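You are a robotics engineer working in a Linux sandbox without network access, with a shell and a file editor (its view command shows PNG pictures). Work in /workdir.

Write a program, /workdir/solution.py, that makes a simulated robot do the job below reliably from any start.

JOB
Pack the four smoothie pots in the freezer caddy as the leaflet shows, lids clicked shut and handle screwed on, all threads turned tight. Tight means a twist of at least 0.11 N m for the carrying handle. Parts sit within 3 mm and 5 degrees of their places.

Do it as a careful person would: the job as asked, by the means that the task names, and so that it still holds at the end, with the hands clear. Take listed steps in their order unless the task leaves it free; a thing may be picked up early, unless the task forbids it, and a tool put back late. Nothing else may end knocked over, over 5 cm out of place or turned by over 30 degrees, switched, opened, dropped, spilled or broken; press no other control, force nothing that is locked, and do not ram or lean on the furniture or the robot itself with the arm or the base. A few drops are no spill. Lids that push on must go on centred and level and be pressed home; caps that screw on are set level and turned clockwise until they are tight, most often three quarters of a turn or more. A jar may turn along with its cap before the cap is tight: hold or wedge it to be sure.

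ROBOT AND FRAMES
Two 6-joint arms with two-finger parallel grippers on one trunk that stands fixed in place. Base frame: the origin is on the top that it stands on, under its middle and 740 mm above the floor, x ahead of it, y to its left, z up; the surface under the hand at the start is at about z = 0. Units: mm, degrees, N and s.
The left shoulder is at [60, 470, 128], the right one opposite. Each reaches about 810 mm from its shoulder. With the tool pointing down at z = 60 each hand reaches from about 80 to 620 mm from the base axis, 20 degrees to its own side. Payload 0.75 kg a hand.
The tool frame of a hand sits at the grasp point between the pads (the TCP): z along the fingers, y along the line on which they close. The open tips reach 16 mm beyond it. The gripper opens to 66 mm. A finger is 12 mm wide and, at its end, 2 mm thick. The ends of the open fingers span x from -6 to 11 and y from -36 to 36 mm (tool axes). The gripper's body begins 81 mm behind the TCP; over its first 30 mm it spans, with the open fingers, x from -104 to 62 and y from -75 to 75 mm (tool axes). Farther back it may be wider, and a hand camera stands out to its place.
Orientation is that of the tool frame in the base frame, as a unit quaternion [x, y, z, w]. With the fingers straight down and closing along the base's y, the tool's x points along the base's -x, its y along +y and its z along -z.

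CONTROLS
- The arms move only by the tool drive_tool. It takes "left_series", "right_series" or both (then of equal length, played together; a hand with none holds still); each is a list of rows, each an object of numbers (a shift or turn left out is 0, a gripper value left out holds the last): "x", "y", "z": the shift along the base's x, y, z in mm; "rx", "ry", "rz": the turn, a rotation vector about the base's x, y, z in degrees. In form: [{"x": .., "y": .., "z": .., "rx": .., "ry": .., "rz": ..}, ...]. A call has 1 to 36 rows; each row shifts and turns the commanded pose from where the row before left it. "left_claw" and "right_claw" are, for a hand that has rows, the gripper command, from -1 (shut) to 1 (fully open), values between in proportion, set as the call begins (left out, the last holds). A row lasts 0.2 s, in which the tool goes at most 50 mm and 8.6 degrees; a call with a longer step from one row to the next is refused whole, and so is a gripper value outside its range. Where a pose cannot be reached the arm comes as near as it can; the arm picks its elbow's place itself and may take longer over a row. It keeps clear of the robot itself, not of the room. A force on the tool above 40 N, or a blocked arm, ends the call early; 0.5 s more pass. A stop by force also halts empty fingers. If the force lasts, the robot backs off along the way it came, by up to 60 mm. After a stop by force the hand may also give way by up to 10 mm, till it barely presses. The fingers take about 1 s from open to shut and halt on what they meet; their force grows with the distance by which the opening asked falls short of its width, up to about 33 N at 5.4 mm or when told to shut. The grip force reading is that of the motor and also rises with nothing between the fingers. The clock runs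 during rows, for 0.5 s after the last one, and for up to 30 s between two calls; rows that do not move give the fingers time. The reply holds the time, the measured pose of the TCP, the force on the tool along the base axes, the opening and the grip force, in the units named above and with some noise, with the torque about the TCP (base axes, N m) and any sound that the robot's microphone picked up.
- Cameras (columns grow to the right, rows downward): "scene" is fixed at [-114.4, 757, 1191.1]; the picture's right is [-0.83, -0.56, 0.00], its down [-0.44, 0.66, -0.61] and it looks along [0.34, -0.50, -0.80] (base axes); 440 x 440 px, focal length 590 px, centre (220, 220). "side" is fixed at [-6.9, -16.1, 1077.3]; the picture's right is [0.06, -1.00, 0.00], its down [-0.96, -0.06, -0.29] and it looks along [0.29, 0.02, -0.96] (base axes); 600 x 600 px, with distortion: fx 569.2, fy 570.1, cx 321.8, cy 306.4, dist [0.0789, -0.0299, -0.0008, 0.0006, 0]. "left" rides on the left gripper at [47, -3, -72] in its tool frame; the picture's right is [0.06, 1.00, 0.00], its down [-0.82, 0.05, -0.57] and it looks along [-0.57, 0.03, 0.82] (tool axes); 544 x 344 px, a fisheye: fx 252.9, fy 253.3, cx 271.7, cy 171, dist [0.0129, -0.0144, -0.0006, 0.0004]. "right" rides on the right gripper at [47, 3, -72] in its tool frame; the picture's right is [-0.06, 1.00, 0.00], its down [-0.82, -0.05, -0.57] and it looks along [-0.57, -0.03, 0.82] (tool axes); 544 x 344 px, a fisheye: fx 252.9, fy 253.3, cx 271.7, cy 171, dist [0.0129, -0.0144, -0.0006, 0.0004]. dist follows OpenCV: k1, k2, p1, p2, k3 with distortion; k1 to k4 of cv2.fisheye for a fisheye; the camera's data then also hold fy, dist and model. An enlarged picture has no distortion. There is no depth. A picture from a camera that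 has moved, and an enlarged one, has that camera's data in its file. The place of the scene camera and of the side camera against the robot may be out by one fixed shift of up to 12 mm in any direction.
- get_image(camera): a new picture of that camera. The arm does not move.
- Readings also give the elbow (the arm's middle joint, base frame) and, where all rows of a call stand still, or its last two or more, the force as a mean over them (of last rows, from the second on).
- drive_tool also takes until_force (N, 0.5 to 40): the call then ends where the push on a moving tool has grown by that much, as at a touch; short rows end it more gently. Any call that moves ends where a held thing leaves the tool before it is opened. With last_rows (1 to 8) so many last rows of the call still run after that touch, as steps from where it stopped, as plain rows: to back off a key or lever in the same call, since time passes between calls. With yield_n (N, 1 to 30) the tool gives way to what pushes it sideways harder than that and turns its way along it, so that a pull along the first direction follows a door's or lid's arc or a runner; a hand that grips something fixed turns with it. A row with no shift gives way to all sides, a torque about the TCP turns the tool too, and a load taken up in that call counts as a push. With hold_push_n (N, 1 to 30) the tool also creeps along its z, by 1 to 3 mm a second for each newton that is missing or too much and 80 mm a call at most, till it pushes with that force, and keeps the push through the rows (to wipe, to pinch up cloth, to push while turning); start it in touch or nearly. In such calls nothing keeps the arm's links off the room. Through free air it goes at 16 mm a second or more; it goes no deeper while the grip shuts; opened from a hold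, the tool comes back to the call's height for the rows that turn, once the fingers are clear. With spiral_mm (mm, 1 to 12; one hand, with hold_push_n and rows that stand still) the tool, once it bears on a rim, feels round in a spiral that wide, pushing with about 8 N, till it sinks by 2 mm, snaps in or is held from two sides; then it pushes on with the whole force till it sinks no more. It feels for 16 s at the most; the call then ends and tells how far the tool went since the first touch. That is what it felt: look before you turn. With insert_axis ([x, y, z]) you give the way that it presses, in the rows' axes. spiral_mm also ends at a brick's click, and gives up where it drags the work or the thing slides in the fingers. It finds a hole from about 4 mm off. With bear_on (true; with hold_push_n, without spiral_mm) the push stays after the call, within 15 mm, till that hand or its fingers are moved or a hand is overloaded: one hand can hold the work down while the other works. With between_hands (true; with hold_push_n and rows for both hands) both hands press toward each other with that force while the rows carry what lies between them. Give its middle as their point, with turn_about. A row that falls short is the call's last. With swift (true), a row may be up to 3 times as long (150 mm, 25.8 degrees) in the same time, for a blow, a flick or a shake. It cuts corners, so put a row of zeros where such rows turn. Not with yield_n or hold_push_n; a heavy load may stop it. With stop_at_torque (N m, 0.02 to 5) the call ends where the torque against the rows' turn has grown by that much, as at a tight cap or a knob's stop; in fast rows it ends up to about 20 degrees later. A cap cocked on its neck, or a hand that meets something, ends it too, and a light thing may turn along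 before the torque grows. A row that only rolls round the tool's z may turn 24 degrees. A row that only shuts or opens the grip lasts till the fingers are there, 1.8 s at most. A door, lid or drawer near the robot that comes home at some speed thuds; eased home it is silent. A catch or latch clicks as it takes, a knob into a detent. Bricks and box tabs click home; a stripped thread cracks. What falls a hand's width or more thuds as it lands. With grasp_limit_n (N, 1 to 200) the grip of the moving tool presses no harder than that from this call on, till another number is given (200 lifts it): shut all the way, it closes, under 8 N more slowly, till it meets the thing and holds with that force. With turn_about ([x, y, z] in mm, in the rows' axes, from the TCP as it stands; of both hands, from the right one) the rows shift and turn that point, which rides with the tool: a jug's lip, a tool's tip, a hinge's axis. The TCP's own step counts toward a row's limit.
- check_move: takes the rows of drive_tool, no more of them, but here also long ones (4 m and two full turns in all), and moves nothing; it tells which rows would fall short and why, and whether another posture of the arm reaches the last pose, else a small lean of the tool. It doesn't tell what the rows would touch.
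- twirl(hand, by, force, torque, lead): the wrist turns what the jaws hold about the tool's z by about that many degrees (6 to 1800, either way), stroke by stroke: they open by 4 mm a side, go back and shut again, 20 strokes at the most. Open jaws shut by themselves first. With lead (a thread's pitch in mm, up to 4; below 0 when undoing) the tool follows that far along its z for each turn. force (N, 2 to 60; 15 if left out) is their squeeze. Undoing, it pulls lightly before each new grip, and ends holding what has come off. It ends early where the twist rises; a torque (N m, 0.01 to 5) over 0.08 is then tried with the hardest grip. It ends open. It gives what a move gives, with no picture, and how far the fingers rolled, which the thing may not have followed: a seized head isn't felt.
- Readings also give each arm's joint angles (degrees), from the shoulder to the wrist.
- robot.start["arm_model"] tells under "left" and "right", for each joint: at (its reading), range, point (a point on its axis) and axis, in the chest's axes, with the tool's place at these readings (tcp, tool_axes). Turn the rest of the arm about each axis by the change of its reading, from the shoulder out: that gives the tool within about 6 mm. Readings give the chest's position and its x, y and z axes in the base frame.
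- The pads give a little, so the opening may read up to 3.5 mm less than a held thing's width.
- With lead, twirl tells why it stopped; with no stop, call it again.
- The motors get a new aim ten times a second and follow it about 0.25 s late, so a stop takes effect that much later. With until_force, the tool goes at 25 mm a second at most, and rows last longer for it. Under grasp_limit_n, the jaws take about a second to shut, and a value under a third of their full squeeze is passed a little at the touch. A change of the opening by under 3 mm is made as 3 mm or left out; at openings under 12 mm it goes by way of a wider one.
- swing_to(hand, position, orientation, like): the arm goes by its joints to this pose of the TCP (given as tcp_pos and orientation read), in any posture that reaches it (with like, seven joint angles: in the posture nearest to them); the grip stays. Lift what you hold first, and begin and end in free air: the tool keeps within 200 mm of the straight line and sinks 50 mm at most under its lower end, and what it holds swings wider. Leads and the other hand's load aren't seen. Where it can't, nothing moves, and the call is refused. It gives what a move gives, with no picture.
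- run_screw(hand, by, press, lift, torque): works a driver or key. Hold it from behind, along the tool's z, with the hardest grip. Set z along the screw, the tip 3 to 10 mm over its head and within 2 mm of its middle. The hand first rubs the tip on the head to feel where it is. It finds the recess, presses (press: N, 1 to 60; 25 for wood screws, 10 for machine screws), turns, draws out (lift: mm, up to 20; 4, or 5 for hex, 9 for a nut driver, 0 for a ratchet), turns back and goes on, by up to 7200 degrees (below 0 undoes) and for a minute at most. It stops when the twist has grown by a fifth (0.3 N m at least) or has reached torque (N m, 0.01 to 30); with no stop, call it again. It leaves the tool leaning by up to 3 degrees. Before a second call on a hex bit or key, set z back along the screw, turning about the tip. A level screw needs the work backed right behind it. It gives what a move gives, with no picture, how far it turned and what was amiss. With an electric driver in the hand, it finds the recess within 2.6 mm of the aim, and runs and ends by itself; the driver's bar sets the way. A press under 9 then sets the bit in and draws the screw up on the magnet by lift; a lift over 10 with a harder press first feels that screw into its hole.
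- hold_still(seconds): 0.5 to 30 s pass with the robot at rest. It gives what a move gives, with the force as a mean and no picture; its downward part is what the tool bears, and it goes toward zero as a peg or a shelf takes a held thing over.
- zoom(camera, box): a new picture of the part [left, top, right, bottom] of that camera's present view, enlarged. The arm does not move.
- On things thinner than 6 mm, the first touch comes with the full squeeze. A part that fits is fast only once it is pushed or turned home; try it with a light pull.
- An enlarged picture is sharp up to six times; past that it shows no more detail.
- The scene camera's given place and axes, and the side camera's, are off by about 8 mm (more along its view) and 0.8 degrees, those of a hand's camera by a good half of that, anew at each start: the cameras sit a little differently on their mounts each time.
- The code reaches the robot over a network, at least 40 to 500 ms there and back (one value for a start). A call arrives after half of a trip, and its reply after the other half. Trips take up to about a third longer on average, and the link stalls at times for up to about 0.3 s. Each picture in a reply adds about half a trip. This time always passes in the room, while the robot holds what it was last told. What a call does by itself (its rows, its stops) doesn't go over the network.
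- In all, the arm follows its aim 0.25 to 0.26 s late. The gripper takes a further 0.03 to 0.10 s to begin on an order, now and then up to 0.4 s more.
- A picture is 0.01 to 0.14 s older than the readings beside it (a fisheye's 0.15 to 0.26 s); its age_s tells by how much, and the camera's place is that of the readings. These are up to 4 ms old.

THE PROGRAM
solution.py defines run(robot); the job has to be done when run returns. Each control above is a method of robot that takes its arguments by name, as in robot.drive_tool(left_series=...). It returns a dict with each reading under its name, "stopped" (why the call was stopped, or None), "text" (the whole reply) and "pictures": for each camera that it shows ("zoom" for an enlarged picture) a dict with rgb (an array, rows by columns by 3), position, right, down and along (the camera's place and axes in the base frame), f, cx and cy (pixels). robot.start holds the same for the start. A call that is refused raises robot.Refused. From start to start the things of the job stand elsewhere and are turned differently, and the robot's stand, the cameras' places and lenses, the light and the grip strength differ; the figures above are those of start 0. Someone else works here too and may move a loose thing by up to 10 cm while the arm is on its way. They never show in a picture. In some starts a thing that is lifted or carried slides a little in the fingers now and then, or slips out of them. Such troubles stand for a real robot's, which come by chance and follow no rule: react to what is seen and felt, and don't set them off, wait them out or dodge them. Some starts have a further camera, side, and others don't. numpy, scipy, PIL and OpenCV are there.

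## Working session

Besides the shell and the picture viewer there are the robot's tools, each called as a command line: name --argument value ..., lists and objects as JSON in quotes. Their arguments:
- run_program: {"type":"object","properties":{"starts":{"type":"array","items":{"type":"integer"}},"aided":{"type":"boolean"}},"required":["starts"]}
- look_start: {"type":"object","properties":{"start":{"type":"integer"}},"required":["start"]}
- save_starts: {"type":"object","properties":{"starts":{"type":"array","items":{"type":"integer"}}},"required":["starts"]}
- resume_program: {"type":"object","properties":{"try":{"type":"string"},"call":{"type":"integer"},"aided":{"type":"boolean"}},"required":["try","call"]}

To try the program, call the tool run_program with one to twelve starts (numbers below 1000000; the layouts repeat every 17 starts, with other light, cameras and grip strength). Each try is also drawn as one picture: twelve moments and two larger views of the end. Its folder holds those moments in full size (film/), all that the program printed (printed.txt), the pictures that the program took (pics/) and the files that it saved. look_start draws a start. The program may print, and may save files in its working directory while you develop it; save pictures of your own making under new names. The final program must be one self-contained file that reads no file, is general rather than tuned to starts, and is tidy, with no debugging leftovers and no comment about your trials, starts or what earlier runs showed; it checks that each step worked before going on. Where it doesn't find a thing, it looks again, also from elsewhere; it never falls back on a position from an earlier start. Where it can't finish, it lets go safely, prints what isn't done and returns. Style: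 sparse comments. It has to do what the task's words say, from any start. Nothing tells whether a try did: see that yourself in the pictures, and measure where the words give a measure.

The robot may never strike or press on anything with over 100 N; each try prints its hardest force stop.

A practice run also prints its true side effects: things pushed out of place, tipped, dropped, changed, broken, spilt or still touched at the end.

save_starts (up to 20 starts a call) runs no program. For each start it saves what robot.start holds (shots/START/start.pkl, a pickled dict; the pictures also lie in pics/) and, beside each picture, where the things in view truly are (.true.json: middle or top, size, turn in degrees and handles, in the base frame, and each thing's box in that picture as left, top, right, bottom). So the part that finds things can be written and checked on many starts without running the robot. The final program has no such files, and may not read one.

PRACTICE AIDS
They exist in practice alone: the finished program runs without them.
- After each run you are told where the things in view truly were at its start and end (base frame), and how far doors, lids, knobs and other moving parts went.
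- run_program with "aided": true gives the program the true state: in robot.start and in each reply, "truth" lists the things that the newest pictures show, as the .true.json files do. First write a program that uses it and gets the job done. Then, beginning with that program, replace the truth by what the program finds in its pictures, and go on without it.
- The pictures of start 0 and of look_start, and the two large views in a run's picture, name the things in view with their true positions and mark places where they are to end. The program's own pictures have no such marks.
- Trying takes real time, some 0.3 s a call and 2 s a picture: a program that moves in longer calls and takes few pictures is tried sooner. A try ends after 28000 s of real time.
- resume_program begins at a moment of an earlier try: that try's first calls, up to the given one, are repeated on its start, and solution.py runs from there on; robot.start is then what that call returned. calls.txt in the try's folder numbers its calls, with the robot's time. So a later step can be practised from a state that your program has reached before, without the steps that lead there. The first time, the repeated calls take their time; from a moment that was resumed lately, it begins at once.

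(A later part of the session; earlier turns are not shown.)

```bash
cd /workdir && ls && wc -l src/*.py dev/*.py && ls runs | tail -20
```

```text
dev
pics
runs
shots
solution.py
src
src_bak1
src_bak2
start0
   207 src/a_base.py
   314 src/b_arm.py
   109 src/c_caddy.py
   140 src/d_spot.py
   212 src/e_fit.py
   134 src/f_room.py
   147 src/g_setup.py
   110 src/h_find.py
   218 src/i_hands.py
   156 src/j_place.py
   283 src/k_job.py
     6 dev/brief.py
     8 dev/build.py
   100 dev/cad0.py
    17 dev/cal2.py
     8 dev/close.py
    28 dev/col.py
    12 dev/dbg.py
    22 dev/drops.py
    55 dev/dropx.py
     7 dev/ed.py
    99 dev/exp.py
    23 dev/fric.py
    30 dev/hfit.py
    31 dev/hfit2.py
    45 dev/kin0.py
    10 dev/leaf.py
    50 dev/lib0.py
    15 dev/mont.py
    22 dev/nudx.py
    32 dev/off.py
    16 dev/ortho.py
    16 dev/recal.py
    40 dev/shape.py
    29 dev/shape2.py
    18 dev/shape3.py
    36 dev/shape4.py
     3 dev/sol_play.py
    17 dev/t1.py
    14 dev/t2.py
    17 dev/tfit.py
    12 dev/tr.py
    24 dev/tr2.py
    27 dev/tspot.py
    15 dev/vis.py
  2934 total
027_start0
028_start0
029_start0
029_start17
030_start2
031_start2
032_start4
032_start5
033_start14
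033_start15
033_start6
033_start9
034_start9
035_start9
036_start0
036_start1
036_start13
036_start2
036_start3
036_start7
```

```bash
cd /workdir && cat src/a_base.py src/b_arm.py
```

```text
import re
import time
from functools import cached_property, lru_cache, partial
from itertools import product

import cv2
import numpy as np
from scipy import ndimage
from scipy.optimize import least_squares
from scipy.spatial.transform import Rotation

UP = np.array([0.0, 0.0, 1.0])
DOWN = np.diag([-1.0, 1.0, -1.0])
JOINTS = [0, 1, 3, 4, 5, 6]
OPEN = 66.0
TIP = 16.0
TAPER = 0.54
FINGER_LINE = np.array([2.3, 0.0, 0.0])


class Trouble(Exception):
    """A step that could not be done."""


# ---------------------------------------------------------------- geometry

def norm(v):
    return np.linalg.norm(v, axis=-1)


def unit(v):
    return np.asarray(v, float) / (norm(v)[..., None] + 1e-12)


def turn(vector):
    return cv2.Rodrigues(np.radians(np.asarray(vector, float)))[0]


def yawed(angle):
    return turn(UP * angle)


def rotvec(rot):
    return Rotation.from_matrix(rot).as_rotvec(degrees=True)


def angle_between(a, b):
    return np.degrees(np.arccos(np.clip(unit(a) @ unit(b), -1, 1)))


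def bearing(v):
    return np.degrees(np.arctan2(v[1], v[0]))


def wrap(angle, period=360):
    return (angle + period / 2) % period - period / 2


def swing(a, b):
    """The shortest rotation that takes direction a to direction b."""
    axis = np.cross(a, b)
    return turn(unit(axis if norm(axis) > 1e-9 else np.cross(a, [1, 0.3, 0])) * angle_between(a, b))


def frame(rot=np.eye(3), pos=(0, 0, 0)):
    out = np.eye(4)
    out[:3, :3], out[:3, 3] = rot, pos
    return out


def inverse(pose):
    return frame(pose[:3, :3].T, -pose[:3, :3].T @ pose[:3, 3])


def carry(pose, points):
    return np.asarray(points, float) @ pose[:3, :3].T + pose[:3, 3]


def moved(pose, shift=(0, 0, 0), rotation=(0, 0, 0)):
    return frame(turn(rotation) @ pose[:3, :3], pose[:3, 3] + shift)


def difference(a, b):
    """The shift and turn, in base axes, that lead from pose b to pose a."""
    return np.r_[a[:3, 3] - b[:3, 3], rotvec(a[:3, :3] @ b[:3, :3].T)]


def squared(axes):
    u, _, v = np.linalg.svd(np.array(axes, float).T)
    return u @ v


def circle(radius, z=0.0, count=48):
    a = np.arange(count) * 2 * np.pi / count
    return np.c_[radius * np.cos(a), radius * np.sin(a), np.full(count, float(z))]


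def block(xs, ys, zs):
    return np.array([[x, y, z] for x in xs for y in ys for z in zs], float)


def finger_points(width, side):
    """Corners of one finger in the tool frame."""
    rings = [(TIP, 6, 0, 1.5), (-26, 23, 3, 25), (-53, 35, 5, 26), (-81, 25, 5, 26)]
    return np.array([[x * half, side * (width / 2 + y), z]
                     for z, half, *ys in rings for x in (-1, 1) for y in ys])


@lru_cache
def finger_end(width, side):
    """Points over the tapered end of one finger, more exactly."""
    return np.array([[x * half, side * (width / 2 + y), TIP - d] for d in range(43)
                     for half, y in ((6 + 0.405 * d, 0), (5, 2 + TAPER * d)) for x in (-1, 0, 1)])


# ---------------------------------------------------------------- pictures

def chroma(rgb):
    """Log of red and of blue over green: shade leaves them nearly alone."""
    log = np.log(rgb.astype(np.float32) + 8)
    return np.stack([log[..., 0] - log[..., 1], log[..., 2] - log[..., 1]], -1)


class View:
    """A picture with its camera's pose in the base frame."""

    def __init__(self, picture, pose, tool=None, width=OPEN):
        self.data, self.pose, self.tool, self.width = picture, pose, tool, width
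        self.rgb, self.cast, self.weighted = picture.get("rgb"), np.zeros(2), {}

    @cached_property
    def tones(self):
        """Chroma without the camera's colour cast, and a little of the brightness."""
        brightness = np.log(self.rgb[..., 1:2].astype(np.float32) + 8)
        return np.concatenate([chroma(self.rgb) - self.cast, 0.3 * brightness], -1).astype(np.float32)

    def pixels(self, local):
        d = self.data
        r = norm(local[..., :2]) + 1e-9
        if d.get("model") == "fisheye":
            a = np.minimum(np.arctan2(r, local[..., 2]), 1.5)
            scale = a * (1 + sum(k * a ** (2 * i + 2) for i, k in enumerate(d["dist"]))) / r
        else:
            scale = 1 / np.maximum(local[..., 2], 1e-3)
        return local[..., :2] * scale[..., None] * [d["f"], d.get("fy", d["f"])] + [d["cx"], d["cy"]]

    def project(self, points):
        return self.pixels(carry(inverse(self.pose), points))

    def rays(self, uv):
        """Directions in the camera's frame; for enlarged pictures."""
        xy = (np.asarray(uv, float) - [self.data["cx"], self.data["cy"]]) / self.data["f"]
        return np.concatenate([xy, np.ones_like(xy[..., :1])], -1)

    @cached_property
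    def free(self):
        """1 where the picture shows the scene, 0 on the fingers and outside the lens."""
        mask = np.ones(self.rgb.shape[:2], np.uint8)
        if self.data.get("model") == "fisheye":
            v, u = np.indices(mask.shape)
            mask[np.hypot(u - self.data["cx"], v - self.data["cy"]) > self.data["f"] * 1.02] = 0
        for side in (-1, 1):
            corners = finger_points(self.width, side)[:12]
            t = np.linspace(0, 1, 6)[:, None, None]
            edges = np.concatenate([corners[a:a + 4] * (1 - t) + corners[a + 4:a + 8] * t for a in (0, 4)])
            uv = np.clip(self.project(carry(self.tool, edges.reshape(-1, 3))), -4000, 4000)
            cv2.fillConvexPoly(mask, cv2.convexHull(uv.round().astype(np.int32)), 0)
        return cv2.erode(mask, np.ones((3, 3), np.uint8), iterations=int(1 + self.data["f"] / 120)).astype(np.float32)


def sample(image, uv):
    uv = (np.clip(uv, -1e4, 1e4) - 0.5).astype(np.float32)
    return cv2.remap(image, uv[..., 0], uv[..., 1], cv2.INTER_LINEAR)


def ground(centre, half, step, z):
    """A square grid of points on a level plane."""
    g = np.arange(-half, half + step / 2, step)
    x, y = np.meshgrid(centre[0] + g, centre[1] + g, indexing="ij")
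    return np.stack([x, y, np.full_like(x, z)], -1)


def outward(view, points, tangents, outs):
    """Pixels of contour points, and the picture's normals there."""
    uv = view.project(points)
    along = view.project(points + 0.1 * tangents) - uv
    normals = unit(np.c_[along[:, 1], -along[:, 0]])
    return uv, normals * np.sign(((view.project(points + 0.1 * outs) - uv) * normals).sum(1))[:, None]


def slopes(image, free, uv, normals, reach, blur=0.9):
    """Along each normal: how fast a grey image falls, or a colour image changes."""
    steps = np.arange(-reach - 2, reach + 2.01, 0.5)
    lines = uv[:, None] + steps[None, :, None] * normals[:, None]
    fall = -2 * ndimage.gaussian_filter1d(sample(image, lines), 2 * blur, axis=1, order=1, mode="nearest")
    if fall.ndim == 3:
        fall = norm(fall)
    return steps, fall * (ndimage.minimum_filter1d(sample(free, lines), 9, axis=1) > 0.99)


def find_edges(image, free, uv, normals, reach, floor, blur=0.9):
    """Follows each normal to the best edge nearby; gives the points and which are sound."""
    steps, fall = slopes(image, free, uv, normals, reach, blur)
    best = np.argmax((fall * np.exp(-0.5 * (steps / reach) ** 2))[:, 4:-4], 1) + 4
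    before, at, after = (fall[np.arange(len(uv)), best + i] for i in (-1, 0, 1))
    offset = steps[best] + np.clip(0.25 * (after - before) / np.maximum(2 * at - before - after, 1e-9), -1, 1)
    return uv + offset[:, None] * normals, (at > floor) & (before > 0) & (after > 0)


# ---------------------------------------------------------------- arms

WRIST = np.array([0.0, 0.0, -200.0])
CRANK = 11.3
STIFFNESS = np.array([0.75, 4.6, 4.0, 0.18, 0.65, 0.18])
STILL = np.zeros(6)
FEWEST_FIRST = sorted(np.ndindex(*[2] * 6), key=lambda moving: np.dot(moving, [1, 2, 2.2, 1.2, 1.1, 0.5]))


class Arm:
    """One arm: its kinematics, its calibration, and moves that allow for the joints' friction."""

    def __init__(self, robot, side):
        self.robot, self.side = robot, side
        start = robot.start
        model = start["arm_model"][side]
        chest = np.round(start["chest position"])
        self.at = np.array(model["at"])[JOINTS]
        self.limits = np.array(model["range"])[JOINTS]
        self.points = np.array(model["point"])[JOINTS] + chest
        self.axes = unit(np.array(model["axis"])[JOINTS])
        self.home = frame(squared(model["tool_axes"]), model["tcp"] + chest)
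        self.shoulder = self.points[1]
        self.sign = np.sign(self.shoulder[1])
        self.spin = np.sign(self.axes[5] @ self.home[:3, 2])
        self.lens = {k: v for k, v in start["pictures"][side].items() if k != "rgb"}
        self.given_mount = inverse(self.home) @ self.given_pose(self.lens)
        self.mount = self.given_mount
        self.offset, self.flange = np.zeros(6), frame(pos=FINGER_LINE)
        self.trim = np.zeros((2, 6))
        self.aim, self.cast = None, np.zeros(2)
        self.load, self.sounds = None, []
        self.take(start)

    @staticmethod
    def given_pose(picture):
        return frame(squared([picture[k] for k in ("right", "down", "along")]), picture["position"])

    def chain(self, q):
        pose, points, axes = np.eye(4), [], []
        for point, axis, angle in zip(self.points, self.axes, q - self.at):
            points.append(carry(pose, point))
            axes.append(pose[:3, :3] @ axis)
            rot = turn(axis * angle)
            pose = pose @ frame(rot, point - rot @ point)
        return pose @ self.home, np.array(points), np.array(axes)

    def jacobian(self, q):
        pose, points, axes = self.chain(q)
        return pose, np.r_[np.radians(np.cross(axes, pose[:3, 3] - points)).T, axes.T]

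    def joints_for(self, pose, q):
        for _ in range(25):
            now, jac = self.jacobian(q)
            step = np.linalg.solve(jac.T @ jac + 1e-6 * np.eye(6), jac.T @ difference(pose, now))
            q = q + step * min(1, 20 / (abs(step).max() + 1e-9))
            if abs(step).max() < 2e-3:
                return q
        return None

    def true_pose(self, q):
        return self.chain(q + self.offset)[0] @ self.flange

    @property
    def pose(self):
        return self.true_pose(self.q)

    def azimuth(self, point):
        return bearing(point[:2] - self.shoulder[:2])

    def posed(self, point, yaw=0.0, lean=0.0):
        """A tool pose with the fingers leaning outward, turned by yaw from the arm's plane."""
        return frame(yawed(self.azimuth(np.asarray(point)) + yaw) @ turn([0, -lean, 0]) @ DOWN, point)

    def rough_joints(self, pose):
        wrist = carry(pose, WRIST) - self.shoulder
        upper, fore, span = norm(self.points[2] - self.shoulder), norm(self.points[4] - self.points[2]), norm(wrist)
        lift, bend = (np.degrees(np.arccos(np.clip((a * a + span * span - b * b) / (2 * a * span), -1, 1)))
                      for a, b in ((upper, fore), (fore, upper)))
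        q = np.array([-self.sign * bearing(wrist), angle_between(wrist, UP) - lift - CRANK, lift + bend + CRANK, 0, 0, 0])
        straight, _, axes = self.chain(q)
        roll, pitch, spin = np.sign((axes[3:] @ straight[:3, :3])[[0, 1, 2], [2, 1, 2]])
        rot = straight[:3, :3].T @ pose[:3, :3]
        q[3:] = (roll * bearing(pitch * rot[:2, 2]), angle_between(rot[:, 2], UP),
                 spin * bearing(pitch * rot[2, :2] * [-1, 1]))
        return q

    def solve(self, pose):
        """Joint readings at which the tool is truly at this pose, or None."""
        pose = pose @ inverse(self.flange)
        if norm(carry(pose, WRIST) - self.shoulder) > 598:
            return None
        q = self.rough_joints(pose)
        if q[4] < 12 or abs(q[3]) > 110:
            return None
        q = self.joints_for(pose, q)
        if q is None:
            return None
        q = q - self.offset
        return q if (q > self.limits[:, 0] + 6).all() and (q < self.limits[:, 1] - 6).all() else None

    def call(self, control, **arguments):
        try:
            return getattr(self.robot, control)(**arguments)
        except self.robot.Refused as refusal:
            self.aim = None
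            raise Trouble("%s was refused: %s" % (control, refusal)) from None

    def take(self, reply):
        self.reply, self.at_rest = reply, False
        self.twist = reply[self.side + "_moment"][2]
        self.width = reply[self.side + "_width"]
        self.force = np.array(reply[self.side + "_contact_force"])
        self.sounds += re.findall(r"heard: (.*)", reply.get("text", ""))
        q = np.array(reply[self.side + "_joint angles"])[JOINTS]
        pose, jac = self.jacobian(q)
        miss = reply[self.side + "_tcp_pos"] - pose[:3, 3]
        self.q = q + jac[:3].T @ np.linalg.solve(jac[:3] @ jac[:3].T + 25 * np.eye(3), miss)
        return reply

    def lag(self, q, heading):
        """How far the command must lead each joint that moves this way."""
        pose, points, _ = self.chain(q)
        out = unit(np.r_[points[4, :2] - self.shoulder[:2], 0])
        wrist = (points[4] - self.shoulder) @ out
        forearm = (points[4] - points[2]) @ out
        hand = (pose[:3, 3] - points[4]) @ out
        rising = np.array([0.2, 0.3 - 0.0011 * wrist, 0.1 - 0.0003 * forearm, 0.2, 0.15 - 0.0005 * hand, 0.15])
        falling = np.array([-0.2, -0.45 - 0.0046 * wrist, -0.3 - 0.0017 * forearm, -0.2, -0.25 - 0.002 * hand, -0.15])
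        rising, falling = rising + self.trim[0], falling + self.trim[1]
        return (rising + falling) / 2 + heading * (rising - falling) / 2

    def drive(self, rows, claw=None, **options):
        keys = ("x", "y", "z", "rx", "ry", "rz")
        options[self.side + "_series"] = [dict(zip(keys, map(float, row))) for row in rows]
        if claw is not None:
            options[self.side + "_claw"] = float(np.clip(2 * claw / OPEN - 1, -1, 1))
        stopped = self.take(self.call("drive_tool", **options))["stopped"]
        if stopped or "out of reach" in self.reply["text"]:
            self.aim = None
        if stopped and not ("stop_at_torque" in options and "torque" in stopped):
            raise Trouble("the %s arm was stopped: %s" % (self.side, stopped))

    def jaws(self, width, **options):
        self.drive([STILL], width, **options)
        self.drive([STILL] * 2)

    def anchor(self):
        """Gives the arm a known command where it stands; backs out first if that is too near the robot's body."""
        for backed in range(5):
            aim = self.q + self.lag(self.q, 0)
            pose = self.chain(aim)[0]
            try:
                self.take(self.call("swing_to", hand=self.side, position=pose[:3, 3].tolist(), like=np.insert(aim, 2, 0).tolist(),
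                                    orientation=Rotation.from_matrix(pose[:3, :3]).as_quat().tolist()))
                self.aim = aim
                break
            except Trouble:
                self.drive([np.r_[-7 * pose[:3, 2], 0, 0, 0]] * 3 + [STILL])
        if backed:
            raise Trouble("the %s arm came too near the robot's body" % self.side)

    def route(self, begin, goal, speed):
        """Joint waypoints, one for each row, to the joints goal; reach and height change evenly."""
        first, last = self.true_pose(begin), self.true_pose(goal)
        ends = [p[:3, 3] - self.shoulder for p in (first, last)]
        gap = difference(last, first)
        count = int(np.ceil(max(norm(gap[:3]) / speed, norm(gap[3:]) / 6, abs(goal - begin).max() / 6, 1)))
        path = []
        for t in np.arange(1, count) / count:
            q = begin + t * (goal - begin)
            pose = self.true_pose(q)
            reach = norm(ends[0][:2]) * (1 - t) + norm(ends[1][:2]) * t
            pose[:2, 3] = self.shoulder[:2] + reach * unit(pose[:2, 3] - self.shoulder[:2])
            pose[2, 3] = first[2, 3] * (1 - t) + last[2, 3] * t
            better = self.solve(pose)
            path.append(q if better is None or abs(better - q).max() > 40 else better)
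        return path + [goal]

    def command(self, aims, claw=None):
        """Sends the arm through these joint commands, a row or more for each."""
        if self.aim is None:
            self.anchor()
        rows, last = [], self.chain(self.aim)[0]
        for aim in aims:
            pose = self.chain(aim)[0]
            step = difference(pose, last)
            parts = int(max(norm(step[:3]) / 48, norm(step[3:]) / 8.4)) + 1
            rows += [step / parts] * parts
            last = pose
        self.aim = aims[-1]
        for i in range(0, len(rows), 36):
            self.drive(rows[i:i + 36], claw)

    def go(self, pose, speed=30.0, claw=None, rest=2):
        """Moves the tool to a true pose at about speed mm a row."""
        goal = self.solve(pose)
        if goal is None:
            raise Trouble("a pose is out of the %s arm's reach" % self.side)
        self.go_joints(goal, speed, claw, rest)

    def go_joints(self, goal, speed, claw=None, rest=2):
        """After the rest the command eases to where friction holds every joint still."""
        begin = previous = self.q
        aims, heading = [], np.zeros(6)
        for q in self.route(begin, goal, speed):
            heading = np.where(abs(q - previous) > 0.02, np.sign(q - previous), heading)
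            aims.append(q + self.lag(q, heading))
            previous = q
        self.command(aims + aims[-1:] * rest + [goal + self.lag(goal, 0)] * (rest > 0), claw)
        trace(self, begin, goal, aims[-1], heading)  #dev
        if rest and abs(goal - self.q).max() > 4:
            self.aim = None
        elif rest:
            miss = np.clip(goal - self.q, -0.6, 0.6) * (heading != 0) * (abs(goal - self.q) < 2)
            self.trim = np.clip(self.trim + miss * (0.1 + 0.12 * np.array([heading > 0, heading < 0])), -0.9, 0.9)

    def settle(self, pose, across, along, tries, level=0.7):
        """Corrects the pose till it is this close, moving as few joints as will do."""
        limits = np.array([across, across, along, level, level, 1.5])
        for left in range(tries, -1, -1):
            miss = difference(pose, self.pose)
            if norm(miss[:2]) < across and (abs(miss) < limits).all() or not left:
                return miss
            jac = self.jacobian(self.q)[1] / limits[:, None]
            for moving in FEWEST_FIRST:
                step = np.linalg.lstsq(jac * moving, miss / limits, rcond=1e-6)[0]
                rest = miss / limits - jac @ step
                if norm(rest[:2]) < 0.6 and abs(rest).max() < 0.9:
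                    break
            if abs(step).max() > 4:
                self.go(pose, 8)
            else:
                self.go_joints(self.q + step, 8)

    def unstick(self):
        """Brings the joints back into the range in which poses can be solved."""
        if self.solve(self.pose) is None:
            q = np.clip(self.q, self.limits[:, 0] + 10, self.limits[:, 1] - 10)
            q[3:5] = np.clip(q[3:5], (-105, 15), (105, 115))
            self.go_joints(q, 10)

    def bear_down(self, q, force):
        """Leads the joints beyond q, where the fingertips touch, so that they press straight down."""
        pose, points, axes = self.chain(q)
        lead = np.cross(axes, carry(pose, [0, 0, TIP]) - points) @ -UP * force / 1000 / STIFFNESS
        aim = q + lead + self.lag(q, np.clip(lead / [0.5, 0.1, 0.1, 0.5, 0.5, 0.5], -1, 1))
        self.command(list(np.linspace(aim if self.aim is None else self.aim, aim, 5)[1:]) + [aim] * 2)

    def roll(self, by, step, rest=0, **options):
        """Turns the last joint alone, clockwise about the tool's z; tells whether it went all the way."""
        count = int(np.ceil(abs(by) / step))
        axis = self.chain(self.q if self.aim is None else self.aim)[0][:3, 2]
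        rows = [np.r_[0, 0, 0, axis * by / count]] * count + [STILL] * rest
        for i in range(0, len(rows), 36):
            self.drive(rows[i:i + 36], **options)
            if self.reply["stopped"]:
                return False
        if self.aim is not None:
            self.aim = self.aim + np.eye(6)[5] * by * self.spin
        return True

    def look(self, points=None, box=None):
        """A picture from the hand camera, enlarged to these points or this box if given."""
        if points is not None:
            uv = View(self.lens, self.pose @ self.mount).project(points)
            size = np.array([2 * self.lens["cx"], 2 * self.lens["cy"]]).round() - 2
            side = np.clip(np.ptp(uv, axis=0).max() + 8, 60, size[1])
            corner = np.clip((uv.min(0) + uv.max(0) - side) / 2, 0, size - side)
            box = np.r_[corner, corner + side]
        if not self.at_rest:
            # A picture is older than the pose given with it.
            time.sleep(0.4)
            self.at_rest = True
        if box is None:
            picture = self.call("get_image", camera=self.side)["pictures"][self.side]
        else:
            picture = self.call("zoom", camera=self.side, box=[int(v) for v in box])["pictures"]["zoom"]
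        q = self.joints_for(self.given_pose(picture) @ inverse(self.given_mount), self.q)
        view = View(picture, None, None, self.width)
        view.q = self.q = self.q if q is None else q
        return self.placed(view)

    def placed(self, view):
        view.tool = self.true_pose(view.q)
        view.pose, view.cast = view.tool @ self.mount, self.cast
        return view

    def find_fingertips(self, views):
        """Sets the camera's place on the hand from where the open fingertips show."""
        bright = np.max([v.rgb.max(2) for v in views], 0).astype(np.float32)
        probe = View(views[0].data, self.mount)
        rays = []
        for side in (-1, 1):
            corner = np.array([6, side * (OPEN / 2 + 0.35), TIP])
            middle = probe.project(np.array([6.0, 0, TIP]))[0]
            dark = bright < 0.5 * np.median(bright[:40]) + 15
            dark[:, slice(int(middle), None) if side < 0 else slice(0, int(middle))] = False
            labels, _ = ndimage.label(ndimage.binary_opening(dark, iterations=1))
            sizes = np.bincount(labels.ravel())[1:]
            if not len(sizes):
                return False
            v, u = np.nonzero(labels == 1 + sizes.argmax())
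            best = np.argsort(v + 0.45 * side * u)[:4]
            uv = np.array([u[best].mean(), v[best].mean()]) + 0.5
            if norm(uv - probe.project(corner)) > 0.2 * probe.data["f"]:
                return False
            rays.append((self.mount[:3, :3] @ unit(probe.rays(uv)), corner))
        across = [np.eye(3) - np.outer(ray, ray) for ray, _ in rays]
        place = np.linalg.solve(sum(across), sum(a @ corner for a, (_, corner) in zip(across, rays)))
        self.mount = frame(self.mount[:3, :3], place)
        return True
```

```bash
cd /workdir && cat src/c_caddy.py src/d_spot.py src/e_fit.py
```

```text
# ---------------------------------------------------------------- the caddy

DECK, STUD, WELL_FLOOR, POT_BED, RIM = 36.0, 48.0, 14.0, 18.0, 76.0
WELLS = {"green": (-44, 44), "orange": (44, 44), "pink": (-44, -44), "purple": (44, -44)}
RING_HUES = {"green": (-105, 35), "orange": (-42, 14), "pink": (2, 22), "purple": (45, 22)}
RING = 33.0


def spot_caddy(view, centre, half):
    """A rough pose of the caddy from its four coloured rings, and the score of the match."""
    step = 2.0
    grid = ground(centre, half, step, DECK)
    uv = view.project(grid)
    rgb, free = sample(view.rgb, uv), sample(view.free, uv)
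    tint = chroma(rgb)
    blueness = np.where((free > 0.5) & (rgb[..., 1] > 90), tint[..., 1] - tint[..., 0], -9)
    deck = blueness >= np.sort(blueness.ravel())[-2500]
    tint = tint - np.median(tint[deck], 0)
    hue, strength = np.degrees(np.arctan2(tint[..., 1], tint[..., 0])), np.clip(norm(tint) / 0.25, 0, 1)
    radius = norm(ground((0, 0), 44, step, 0))
    zones = [(radius > 27) & (radius < 34), (radius > 37) & (radius < 44)]
    kernel = (zones[0] / zones[0].sum() - zones[1] / zones[1].sum()).astype(np.float32)
    rings = {}
    for name, (middle, spread) in RING_HUES.items():
        like = strength * np.exp(-0.5 * (wrap(hue - middle) / spread) ** 2) * free * (rgb.max(-1) > 40)
        rings[name] = cv2.filter2D(like.astype(np.float32), -1, kernel, borderType=cv2.BORDER_CONSTANT)
    wide = {name: np.sqrt(ndimage.maximum_filter(np.maximum(r, 0), 7)) for name, r in rings.items()}
    best = (-1,)
    for yaw in range(0, 360, 4):
        cells = {name: np.round(yawed(yaw)[:2, :2] @ at / step).astype(int) for name, at in WELLS.items()}
        total = cv2.blur(sum(np.roll(wide[name], -cells[name], (0, 1)) for name in WELLS), (3, 3))
        if total.max() > best[0]:
            best = (total.max(), yaw, cells, np.array(np.unravel_index(total.argmax(), total.shape)))
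    score, yaw, cells, cell = best
    pose = frame(yawed(yaw), grid[tuple(cell)] * [1, 1, 0])
    seen = []
    for name in WELLS:
        low = np.clip(cell + cells[name] - 5, 0, len(grid) - 11)
        window = rings[name][low[0]:low[0] + 11, low[1]:low[1] + 11]
        seen.append(uv[tuple(low + np.unravel_index(window.argmax(), window.shape))])
    centres = [(*at, DECK) for at in WELLS.values()]

    def misfit(v):
        return np.r_[(view.project(carry(moved(pose, v[:3], v[3:]), centres)) - seen).ravel() / 2, v[2:5] / [15, 4, 4]]

    v = least_squares(misfit, np.zeros(6), loss="soft_l1").x
    return moved(pose, v[:3], v[3:]), score / 4


def caddy_outline():
    ring = circle(1, 0, 72)
    points = [ring * RING + (*at, DECK) for at in WELLS.values()]
    outs = [-ring] * 4
    for quarter in range(4):
        points.append(block([95], np.linspace(-85, 85, 36), [DECK]) @ yawed(90 * quarter).T)
        outs.append(np.tile(yawed(90 * quarter)[:, 0], (36, 1)))
    return np.concatenate(points), np.concatenate(outs)


def fit_caddy(view, pose, reaches=(14, 8, 4, 3), stiffness=0.01, hidden=()):
    """The caddy's pose as this view shows it, how many points of its outline agree, and how many might."""
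    points, outs = caddy_outline()
    image = view.rgb[..., 1:].astype(np.float32).mean(2)
    free, first = view.free.copy(), pose
    for cloud in hidden:
        cv2.fillConvexPoly(free, cv2.convexHull(np.clip(view.project(cloud), -4000, 4000).astype(np.int32)), 0)
    for reach in reaches:
        away = outs @ pose[:3, :3].T
        uv, normals = outward(view, carry(pose, points), np.cross(pose[:3, 2], away), away)
        edge, good = find_edges(image, free, uv, normals, reach, 2.5)
        if good.sum() < 40:
            return first, 0, 0

        def misfit(v):
            trial = moved(pose, v[:3], v[3:])
            gaps = ((view.project(carry(trial, points[good])) - edge[good]) * normals[good]).sum(1)
            return np.r_[gaps, np.clip(stiffness * difference(trial, first)[2:5] * [1, 4, 4], -50, 50)]

        result = least_squares(misfit, np.zeros(6), loss="cauchy", f_scale=reach / 6)
        pose = moved(pose, result.x[:3], result.x[3:])
    return pose, (abs(result.fun[:-3]) < 0.7).sum(), (sample(free, uv[None]) > 0.99).sum()


def calibrate(sightings):
    """Fits each arm's joint offsets to views of the caddy; gives the caddy's pose.

    A sighting is (arm, joints, the caddy's pose in the camera's frame).
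    """
    arms = list(dict.fromkeys(arm for arm, _, _ in sightings))
    arm, q, seen = sightings[-1]
    guess = arm.true_pose(q) @ arm.mount @ seen
    spread = np.array([0.6, 0.4, 0.4, 2, 2, 4, 0.7, 0.5, 0.7, 0.4, 0.4, 0.4])

    def misfit(v):
        caddy = frame(yawed(v[2]), (v[0], v[1], 0))
        out = []
        for arm, w in zip(arms, v[3:].reshape(-1, 12)):
            arm.offset, arm.flange = w[:6], frame(turn(w[9:]), w[6:9] + FINGER_LINE)
            out.append(w / spread)
        for arm, q, seen in sightings:
            out.append(difference(arm.true_pose(q) @ arm.mount @ seen, caddy) / [0.5, 0.5, 0.5, 0.15, 0.15, 0.1])
        return np.concatenate(out)

    v = np.r_[guess[:2, 3], bearing(guess[:3, 0]), np.zeros(12 * len(arms))]
    v = least_squares(misfit, v, loss="soft_l1").x
    worst = abs(misfit(v)[12 * len(arms):]).reshape(-1, 6).max(1)
    return frame(yawed(v[2]), (v[0], v[1], 0)), worst


# ---------------------------------------------------------------- finding things

class Kind:
    """A kind of part: its convex pieces as clouds of points, its colour, its grip, and the tilt it rights itself from."""

    def __init__(self, name, pieces, colour=None, force=3.0, bite=6.0, rights=28, square=False, rough=0.25):
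        self.name, self.pieces, self.colour, self.rough = name, pieces, colour, rough
        self.force, self.bite, self.rights, self.square = force, bite, rights, square
        self.cloud = np.concatenate(pieces)
        self.radius, self.half = self.cloud[:, 0].max(), self.cloud[:, 2].max()


def lathe(*rings):
    return np.concatenate([circle(radius, z) for radius, z in rings])


def drum(width, height, low, high):
    r, h = width / 2, height / 2
    return [lathe((r - low, -h), (r, low - h), (r, h - high), (r - high, h))]


def cube(width, rounding):
    corners = block(*[(-1, 1)] * 3) * (width / 2 - rounding)
    return [(corners[:, None] + rounding * unit(block(*[(-1, -0.4, 0, 0.4, 1)] * 3))).reshape(-1, 3)]


# A colour is (hue, its spread, least and most strength), against a white lid.
POT = Kind("pot", [lathe((26.5, -30.2), (26.5, 31))], force=14, bite=20, rights=20)
LID = Kind("lid", drum(59.3, 12.3, 0, 1.35), (0, 1000, 0, 0.06), force=15, bite=6)
BLOCKS = {well: Kind(name + " block", drum(40.8, 22.1, 1.4, 2.6), colour, force=6, bite=8) for well, name, colour in (
    ("green", "spinach", (-131, 12, 0.3, 2)), ("orange", "carrot", (-51, 10, 0.45, 2)),
    ("pink", "raspberry", (20, 10, 0.3, 2)), ("purple", "blueberry", (56, 12, 0.3, 2)))}
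BANANA = Kind("banana", drum(27.9, 24.1, 1.4, 1.8), (-78, 18, 0.12, 0.3))
MANGO = Kind("mango", cube(21.6, 2.3), (-78, 9, 0.35, 2), bite=5, square=True)
STRAWBERRY = Kind("strawberry", [lathe((10.3, -13.5), (13, -9), (14.1, -6), (13.75, -3), (12.9, 0), (11.4, 3), (9.9, 6),
                                       (7.6, 9), (5.85, 11), (3.8, 12.6), (1.3, 13.5))], (-7, 10, 0.45, 2), bite=19, rough=0.4)
KIWI = Kind("kiwi", drum(31.8, 18.4, 0.9, 2.5), (-104, 9, 0.45, 2), bite=6.5)
FRUIT = {"green": BANANA, "orange": MANGO, "pink": STRAWBERRY, "purple": KIWI}
HANDLE = Kind("handle", [lathe((15.1, 50), (17.5, 47.5), (17.5, 30.6), (6.6, 24.4)), lathe((6.6, 24.4), (6.6, -28)),
                         lathe((6.6, -28), (9.6, -34), (9.6, -50))], (118, 18, 0.4, 2), force=20, bite=15, rights=0, rough=0.4)
SHAFT = 13.2
DECK_TINT = np.array([-0.11, 0.06])


def likeness(kind, tone):
    middle, spread, least, most = kind.colour
    hue, strength = np.degrees(np.arctan2(tone[..., 1], tone[..., 0])), norm(tone[..., :2])
    off = np.maximum(least - strength, 0) / (0.25 * least + 1e-3) + np.maximum(strength - most, 0) / 0.05
    return np.exp(-0.5 * (wrap(hue - middle) / spread) ** 2 - 0.5 * off ** 2)


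def around(image, radius, count):
    """Copies of a map, shifted to points on a circle."""
    return np.array([np.roll(image, -np.round(at[:2]).astype(int), (0, 1)) for at in circle(radius, 0, count)])


def blob_score(kind, tone, step):
    """High where a patch of this kind's size and colour stands out from all that is round it."""
    radius = max(0.92 * kind.radius, 12)
    inner = around(tone, 0.62 * radius / step, 8)
    colour = inner.mean(0)
    spread = norm(inner - colour).mean(0)
    gaps = around(tone, (radius + 8) / step, 12) - colour
    contrast = np.sort(norm(gaps), 0)[2]
    score = likeness(kind, colour) * np.maximum(contrast - spread, 0) / (contrast + spread + 0.06)
    return score * (np.median(gaps[..., 2], 0) < -0.01) if kind is LID else score


def rim_score(view, grid, step):
    """High where the faint outline of a standing pot shows."""
    image = np.log(view.rgb[..., 2].astype(np.float32) + 20)
    directions = circle(1, 0, 28)[:, :2]

    def ring(z, radius):
        flat = cv2.GaussianBlur(sample(image, view.project(grid + UP * z)), (0, 0), 0.6)
        slope = np.stack(np.gradient(flat), -1)
        slope /= norm(slope)[..., None] + 0.008 * step
        parts = [np.roll(abs(slope @ d) - abs(slope @ (d[1], -d[0])), -np.round(d * radius / step).astype(int), (0, 1))
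                 for d in directions]
        return np.mean(parts, 0)

    return np.max([ring(foot + 62, 26.8) + ring(foot + 62, 23.2) + ring(foot + 1, 26) for foot in (0, 8)], 0)


def peaks(score, grid, step, gap, count):
    found, score = [], cv2.GaussianBlur(score.astype(np.float32), (0, 0), 2 / step)
    for _ in range(count):
        cell = np.unravel_index(score.argmax(), score.shape)
        found.append((grid[cell][:2], float(score[cell])))
        score[norm(grid - grid[cell]) < gap] = -1
    return found


def spot_fallen(kind, views, caddy, known):
    """The places over the caddy where these views show most of this kind's colour, apart from the known parts."""
    span = np.arange(-99, 100, 3)
    points = carry(caddy, [block(span, span, [z]) for z in range(26, 104, 4)])
    score = 0
    for view in views:
        like = likeness(kind, cv2.GaussianBlur(view.tones, (0, 0), 1.5)) * view.free * (view.rgb.max(2) > 40)
        for cloud in known:
            cv2.fillConvexPoly(like, cv2.convexHull(view.project(cloud).astype(np.int32)), 0)
        like = cv2.GaussianBlur(like.astype(np.float32), (0, 0), 0.5 * kind.radius * scale_at(view, caddy[:3, 3] + 55 * UP))
        score = score + np.sqrt(sample(like, view.project(points))) / len(views)
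    found = []
    for _ in range(3):
        cell = np.unravel_index(score.argmax(), score.shape)
        found.append((points[cell], score[cell]))
        score[norm((points - points[cell])[..., :2]) < kind.radius + 8] = 0
    return found


def spot(kinds, views, centre, half, step=2.0, keep_out=None):
    """For each kind, the places where these views show it, best first, with their scores."""
    grid = ground(centre, half, step, 0)
    totals = {kind: np.zeros((2,) + grid.shape[:2]) for kind in kinds}
    for view in views:
        near = norm(grid[..., :2] - view.pose[:2, 3]) < 1.3 * view.pose[2, 3] + 60
        if not near.any():
            continue
        part = ndimage.find_objects(near.astype(np.uint8))[0]
        cells = grid[part]
        ray = cells - view.pose[:3, 3]
        steep = (abs(ray[..., 2]) / norm(ray)) ** 4
        inside = np.pad(np.ones(np.maximum(np.array(steep.shape) - 2, 0), np.float32), 1)
        uv, free = view.project(cells + UP * 18), view.free
        tone = cv2.GaussianBlur(sample(view.tones, uv), (0, 0), 1.6 / step)
        for kind in kinds:
            clear = sample(free, uv) * inside
            if kind is POT:
                clear = clear * sample(free, view.project(cells + UP * 68))
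            clear = cv2.blur(clear, (int((2 * kind.radius + 8) / step),) * 2, borderType=cv2.BORDER_CONSTANT)
            weight = steep * np.clip(5 * clear - 4, 0, 1)
            score = rim_score(view, cells, step) if kind is POT else blob_score(kind, tone, step)
            totals[kind][(slice(None),) + part] += [score * weight, weight]
    allowed = 1 if keep_out is None else ~keep_out(grid)
    return {kind: peaks(allowed * total / (weight + 0.1), grid, step, 1.7 * kind.radius, 7)
            for kind, (total, weight) in totals.items()}


# ---------------------------------------------------------------- measuring things

POT_INSIDE = 24.0
POT_RIMS = ((POT.radius, POT.half), (POT_INSIDE, POT.half), (POT_INSIDE, 2.5 - POT.half))
HANDLE_RIMS = ((17.5, 47.5), (9.6, -34))


def outside(uv, hulls):
    shown = np.ones(len(uv), bool)
    for hull in hulls:
        shown &= [cv2.pointPolygonTest(hull.astype(np.float32), tuple(map(float, p)), True) < -2 for p in uv]
    return shown


def outline(kind, pose, view):
    """Points of the part, in its own frame, that show as edges; their pixels and normals."""
    camera = inverse(view.pose) @ pose
    hulls, found = [], []
    for piece in kind.pieces:
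        uv = view.pixels(carry(camera, piece))
        order = cv2.convexHull(uv.astype(np.float32), returnPoints=False)[:, 0]
        hulls.append((piece[order], uv[order]))
    for points, uv in hulls:
        sides = np.roll(uv, -1, 0) - uv
        ends = np.r_[0, np.cumsum(norm(sides) + 1e-9)]
        marks = (np.arange(64) + 0.5) / 64 * ends[-1]
        i = np.searchsorted(ends, marks) - 1
        share = ((marks - ends[i]) / np.diff(ends)[i])[:, None]
        points = points[i] * (1 - share) + np.roll(points, -1, 0)[i] * share
        at = view.pixels(carry(camera, points))
        normals = unit(np.c_[sides[i, 1], -sides[i, 0]])
        normals *= np.sign(((at - uv.mean(0)) * normals).sum(1))[:, None]
        shown = outside(at, [other for _, other in hulls if other is not uv])
        found.append((points[shown], at[shown], normals[shown]))
    # A pot's rims show through it; from above, the glossy handle's stand out more than its outline.
    from_above = angle_between(view.pose[:3, 3] - pose[:3, 3], pose[:3, 2]) < 30
    for radius, z in POT_RIMS if kind is POT else HANDLE_RIMS if kind is HANDLE and from_above else ():
        points, away = circle(radius, z, 32), circle(1, 0, 32) @ pose[:3, :3].T
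        at, normals = outward(view, carry(pose, points), np.cross(pose[:3, 2], away), away)
        shown = outside(at, [uv for piece, (_, uv) in zip(kind.pieces, hulls) if piece[:, 2].min() > z - 1e-6 and kind is HANDLE])
        found.append((points[shown], at[shown], normals[shown]))
    return [np.concatenate(part) for part in zip(*found)]


def edge_image(kind, view):
    """The picture as this kind's edges show best in it."""
    weights = {POT: (0.5, 0.5, 2), HANDLE: (0.7, 0.7, 1.5), LID: (1, 1, 1.2), BANANA: (1, 1, 1.2)}.get(kind, (1, 1, 0.5))
    if weights not in view.weighted:
        view.weighted[weights] = cv2.GaussianBlur(view.tones * np.float32(weights), (0, 0), 0.9)
    return view.weighted[weights]


def scale_at(view, point):
    """Pixels to a millimetre."""
    return view.data["f"] / norm(point - view.pose[:3, 3])


def slide(kind, view, pose, reach):
    """Shifts the part across the line of sight, by up to reach mm, to where its outline suits best."""
    _, uv, normals = outline(kind, pose, view)
    scale, sight = scale_at(view, pose[:3, 3]), unit(pose[:3, 3] - view.pose[:3, 3])
    steps, change = slopes(edge_image(kind, view), view.free, uv, normals, 1.6 * reach * scale, max(0.9, 0.2 * scale))
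    change = ndimage.gaussian_filter1d(change / (change + (0.008 if kind is POT else 0.02)), 0.8 * scale, axis=1)
    across = swing(view.pose[:3, 2], sight) @ view.pose[:3, :2]
    shifts = ground((0, 0), reach, 0.5, 0)[..., :2].reshape(-1, 2)
    in_picture = view.project(pose[:3, 3] + across.T) - view.project(pose[:3, 3])
    cells = np.clip(((shifts @ in_picture @ normals.T - steps[0]) * 2).round().astype(int), 0, len(steps) - 1)
    suits = change[np.arange(len(uv)), cells].mean(1) - 0.02 * (norm(shifts) / reach) ** 2
    return moved(pose, across @ shifts[suits.argmax()]), suits.max()


def fit(kind, views, pose, spread=(10, 10, 10, 20, 20, 20), axes=np.eye(3), reaches=(1.6, 1.2, 0.8, 0.5), first=None):
    """The part's pose as the views show it, and the share of its outline that agrees.

    spread tells how far the pose may be from the first, in mm and degrees along and about the axes.
    """
    images, first = [edge_image(kind, view) for view in views], pose if first is None else first
    for reach in reaches:
        matches, count = [], 0
        for view, image in zip(views, images):
            points, uv, normals = outline(kind, pose, view)
            scale = scale_at(view, pose[:3, 3])
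            edge, good = find_edges(image, view.free, uv, normals, max(reach * scale, 2), 0.003 if kind is POT else 0.008,
                                    max(0.9, reach * scale / 8))
            count += (sample(view.free, uv[None]) > 0.99).sum()
            matches.append((view, points[good], edge[good], normals[good] / scale))
        if sum(len(m[1]) for m in matches) < 15:
            return first, 0.0

        def misfit(v):
            trial = moved(pose, v[:3], v[3:])
            return np.concatenate([((view.project(carry(trial, points)) - edge) * normals).sum(1)
                                   for view, points, edge, normals in matches])

        v = np.zeros(6)
        jac = np.array([misfit(0.05 * e) - misfit(v) for e in np.eye(6)]).T / 0.05
        hold = np.kron(np.eye(2), axes.T) / np.array(spread)[:, None]
        start, drift = misfit(v), hold @ difference(pose, first)
        for soft in reach * np.array([1, 0.6, 0.4, 0.3, 0.25, 0.25]):
            weight = 1 / (1 + ((start + jac @ v) / soft) ** 2) / (0.3 + 0.25 * reach) ** 2
            v = -np.linalg.solve(jac.T * weight @ jac + hold.T @ hold, jac.T * weight @ start + hold.T @ drift)
        gaps, pose = misfit(v), moved(pose, v[:3], v[3:])
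    return pose, float(np.exp(-0.5 * (gaps / kind.rough) ** 2).sum() / max(count, 30))


def rested(kind, rot, place, floor):
    """The pose of a part that is turned like this and touches a floor at this height."""
    return frame(rot, (*place[:2], floor - (kind.cloud @ rot[2]).min()))


def tilt_of(pose):
    return angle_between(pose[:3, 2], UP)


def seed_misfit(view, pose):
    """The share of a strawberry's near side that is bare on the flank, or seeded on the cut end."""
    flank = np.concatenate([circle(radius, z, 24) for radius, z in ((13.4, -2), (12.4, 1), (10.9, 4), (9.1, 7))])
    cut = np.concatenate([circle(radius, -13.5, 24) for radius in (4, 8)])
    points = carry(pose, np.r_[flank, cut])
    normals = np.r_[unit(flank + 6 * UP), np.tile(-UP, (len(cut), 1))] @ pose[:3, :3].T
    facing = (normals * unit(view.pose[:3, 3] - points)).sum(1)
    scale, uv = scale_at(view, pose[:3, 3]), view.project(points[None])
    yellowness = cv2.GaussianBlur(-view.tones[..., 0] - view.tones[..., 1], (0, 0), 0.15 * scale)
    seeds = cv2.morphologyEx(yellowness, cv2.MORPH_TOPHAT, np.ones((int(2.2 * scale),) * 2, np.uint8)) > 0.45
    apart = sample(cv2.distanceTransform((~seeds).astype(np.uint8), cv2.DIST_L2, 3), uv)[0] / scale
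    wrong = np.r_[apart[:len(flank)] > 3.8, apart[len(flank):] < 2.8]
    weight = np.maximum(facing - 0.15, 0) * sample(view.free, uv)[0]
    return wrong @ weight / (weight.sum() + 1)


def agreement(kind, views, pose):
    """The share of the outline that agrees when each view may be a little off, and the colour inside it."""
    shares = []
    for view in views:
        own, share = fit(kind, [view], pose, (0.15, 0.15, 0.15, 0.3, 0.3, 0.3), reaches=(1, 0.5))
        if kind.colour:
            inner = np.concatenate([piece.mean(0) + 0.75 * (piece - piece.mean(0)) for piece in kind.pieces])
            uv = view.project(carry(own, inner[None]))
            tone = sample(view.tones, uv)[sample(view.free, uv) > 0.99]
            share *= len(tone) and min(1.0, 4 * float(likeness(kind, np.median(tone, 0))))
        shares.append(share * max(1 - 2 * seed_misfit(view, own), 0) if kind is STRAWBERRY else share)
    return float(np.mean(shares))


def seeded_end(kind, views, pose):
    """1 or -1 for the end of a slice that has the ring of seeds; 0 if neither end shows."""
    facing, end, view = max(((end * pose[:3, 2] @ unit(view.pose[:3, 3] - pose[:3, 3] - end * kind.half * pose[:3, 2]), end, view)
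                             for view in views for end in (1, -1)), key=lambda item: item[0])
    if facing < 0.25:
        return 0
    rings = np.array([circle(radius, end * kind.half, 180) for radius in np.arange(5.5, 9, 0.25)])
    grey = sample(view.rgb[..., 1].astype(np.float32), view.project(carry(pose, rings))).min(0)
    specks = grey < 0.85 * ndimage.grey_closing(grey, 15, mode="wrap")
    return end if specks.mean() > 0.1 else -end


def handle_guesses(view, place, base):
    grid = ground(place, 120, 2, base + 18)
    blue = likeness(HANDLE, sample(view.tones, view.project(grid))) * sample(view.free, view.project(grid)) > 0.4
    labels, count = ndimage.label(ndimage.binary_closing(blue, iterations=2))
    if not count:
        return []
    points = grid[labels == 1 + np.bincount(labels.ravel())[1:].argmax()]
    way = np.linalg.svd(points - points.mean(0), full_matrices=False)[2][0]
    along = (points - points.mean(0)) @ way
    middle = points.mean(0) + way * (along.min() + along.max()) / 2
    return [rested(HANDLE, yawed(bearing(way) + flip) @ turn([0, tilt, 0]), middle, base + floor)
            for flip in (0, 180) for tilt, floor in ((85, 0), (85, 8), (78, 0), (72, 0), (92, 0))]


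def resting_guesses(kind, view, place, floors):
    """Poses of a part on a floor: upright, tilted and lying."""
    spins = range(0, 90, 15) if kind.square else (0,)
    tilts = (8, 15) if kind in (POT, LID) else (14, 25)
    upright = [rested(kind, yawed(spin), place, floor) for spin in spins for floor in floors]
    if kind is HANDLE:
        return upright, handle_guesses(view, place, floors[0])
    tilted = [rested(kind, turn(yawed(way)[0] * tilt) @ yawed(spin), place, floors[0])
              for way in range(0, 360, 45) for tilt in tilts for spin in spins[::2]]
    lying = [rested(kind, yawed(way) @ turn([0, 127 if kind is STRAWBERRY else 90, 0]), place, floor)
             for way in range(0, 360 if kind is STRAWBERRY else 180, 15) for floor in floors if not kind.square]
    return upright, tilted, lying


def free_guesses(kind, place):
    """Poses of a part with its middle at this place, more and more tilted."""
    bands = ((0, 20), (40, 60), (80, 100, 125)[:3 if kind in (STRAWBERRY, HANDLE) else 1])
    return [[frame(turn(yawed(way)[0] * tilt) @ yawed(spin), place) for tilt in tilts for way in range(0, 360, 24 if tilt else 360)
             for spin in range(0, 90, 22 if kind.square else 90)] for tilts in bands[:2 if kind.square else 3]]


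def locate(kind, views, place, floors):
    """The pose of a loose part near this place, however it lies, and how well that agrees.

    With no floors given, the part may rest on anything.
    """
    groups = resting_guesses(kind, views[0], place, floors) if floors else free_guesses(kind, place)
    results = [(0.0, groups[0][0])]
    for guesses in groups:
        for pose, _ in sorted((slide(kind, views[0], guess, 8) for guess in guesses), key=lambda r: -r[1])[:4]:
            pose = fit(kind, views[:1], pose, (4, 4, 3, 8, 8, 10), reaches=(4, 3, 2) if kind is HANDLE else (1.6, 1.2))[0]
            if len(views) > 1:
                pose = fit(kind, views, pose, reaches=(2.5, 1.6))[0]
            pose = fit(kind, views, pose)[0]
            afloat = abs(carry(pose, kind.cloud)[:, 2].min() - floors).min() if floors else 0
            results.append((agreement(kind, views, pose) - 0.04 * max(afloat - 4, 0), pose))
        if max(r[0] for r in results) > 0.8 and kind is not STRAWBERRY:
            break
    share, pose = max(results, key=lambda r: r[0])
    return pose, share
```

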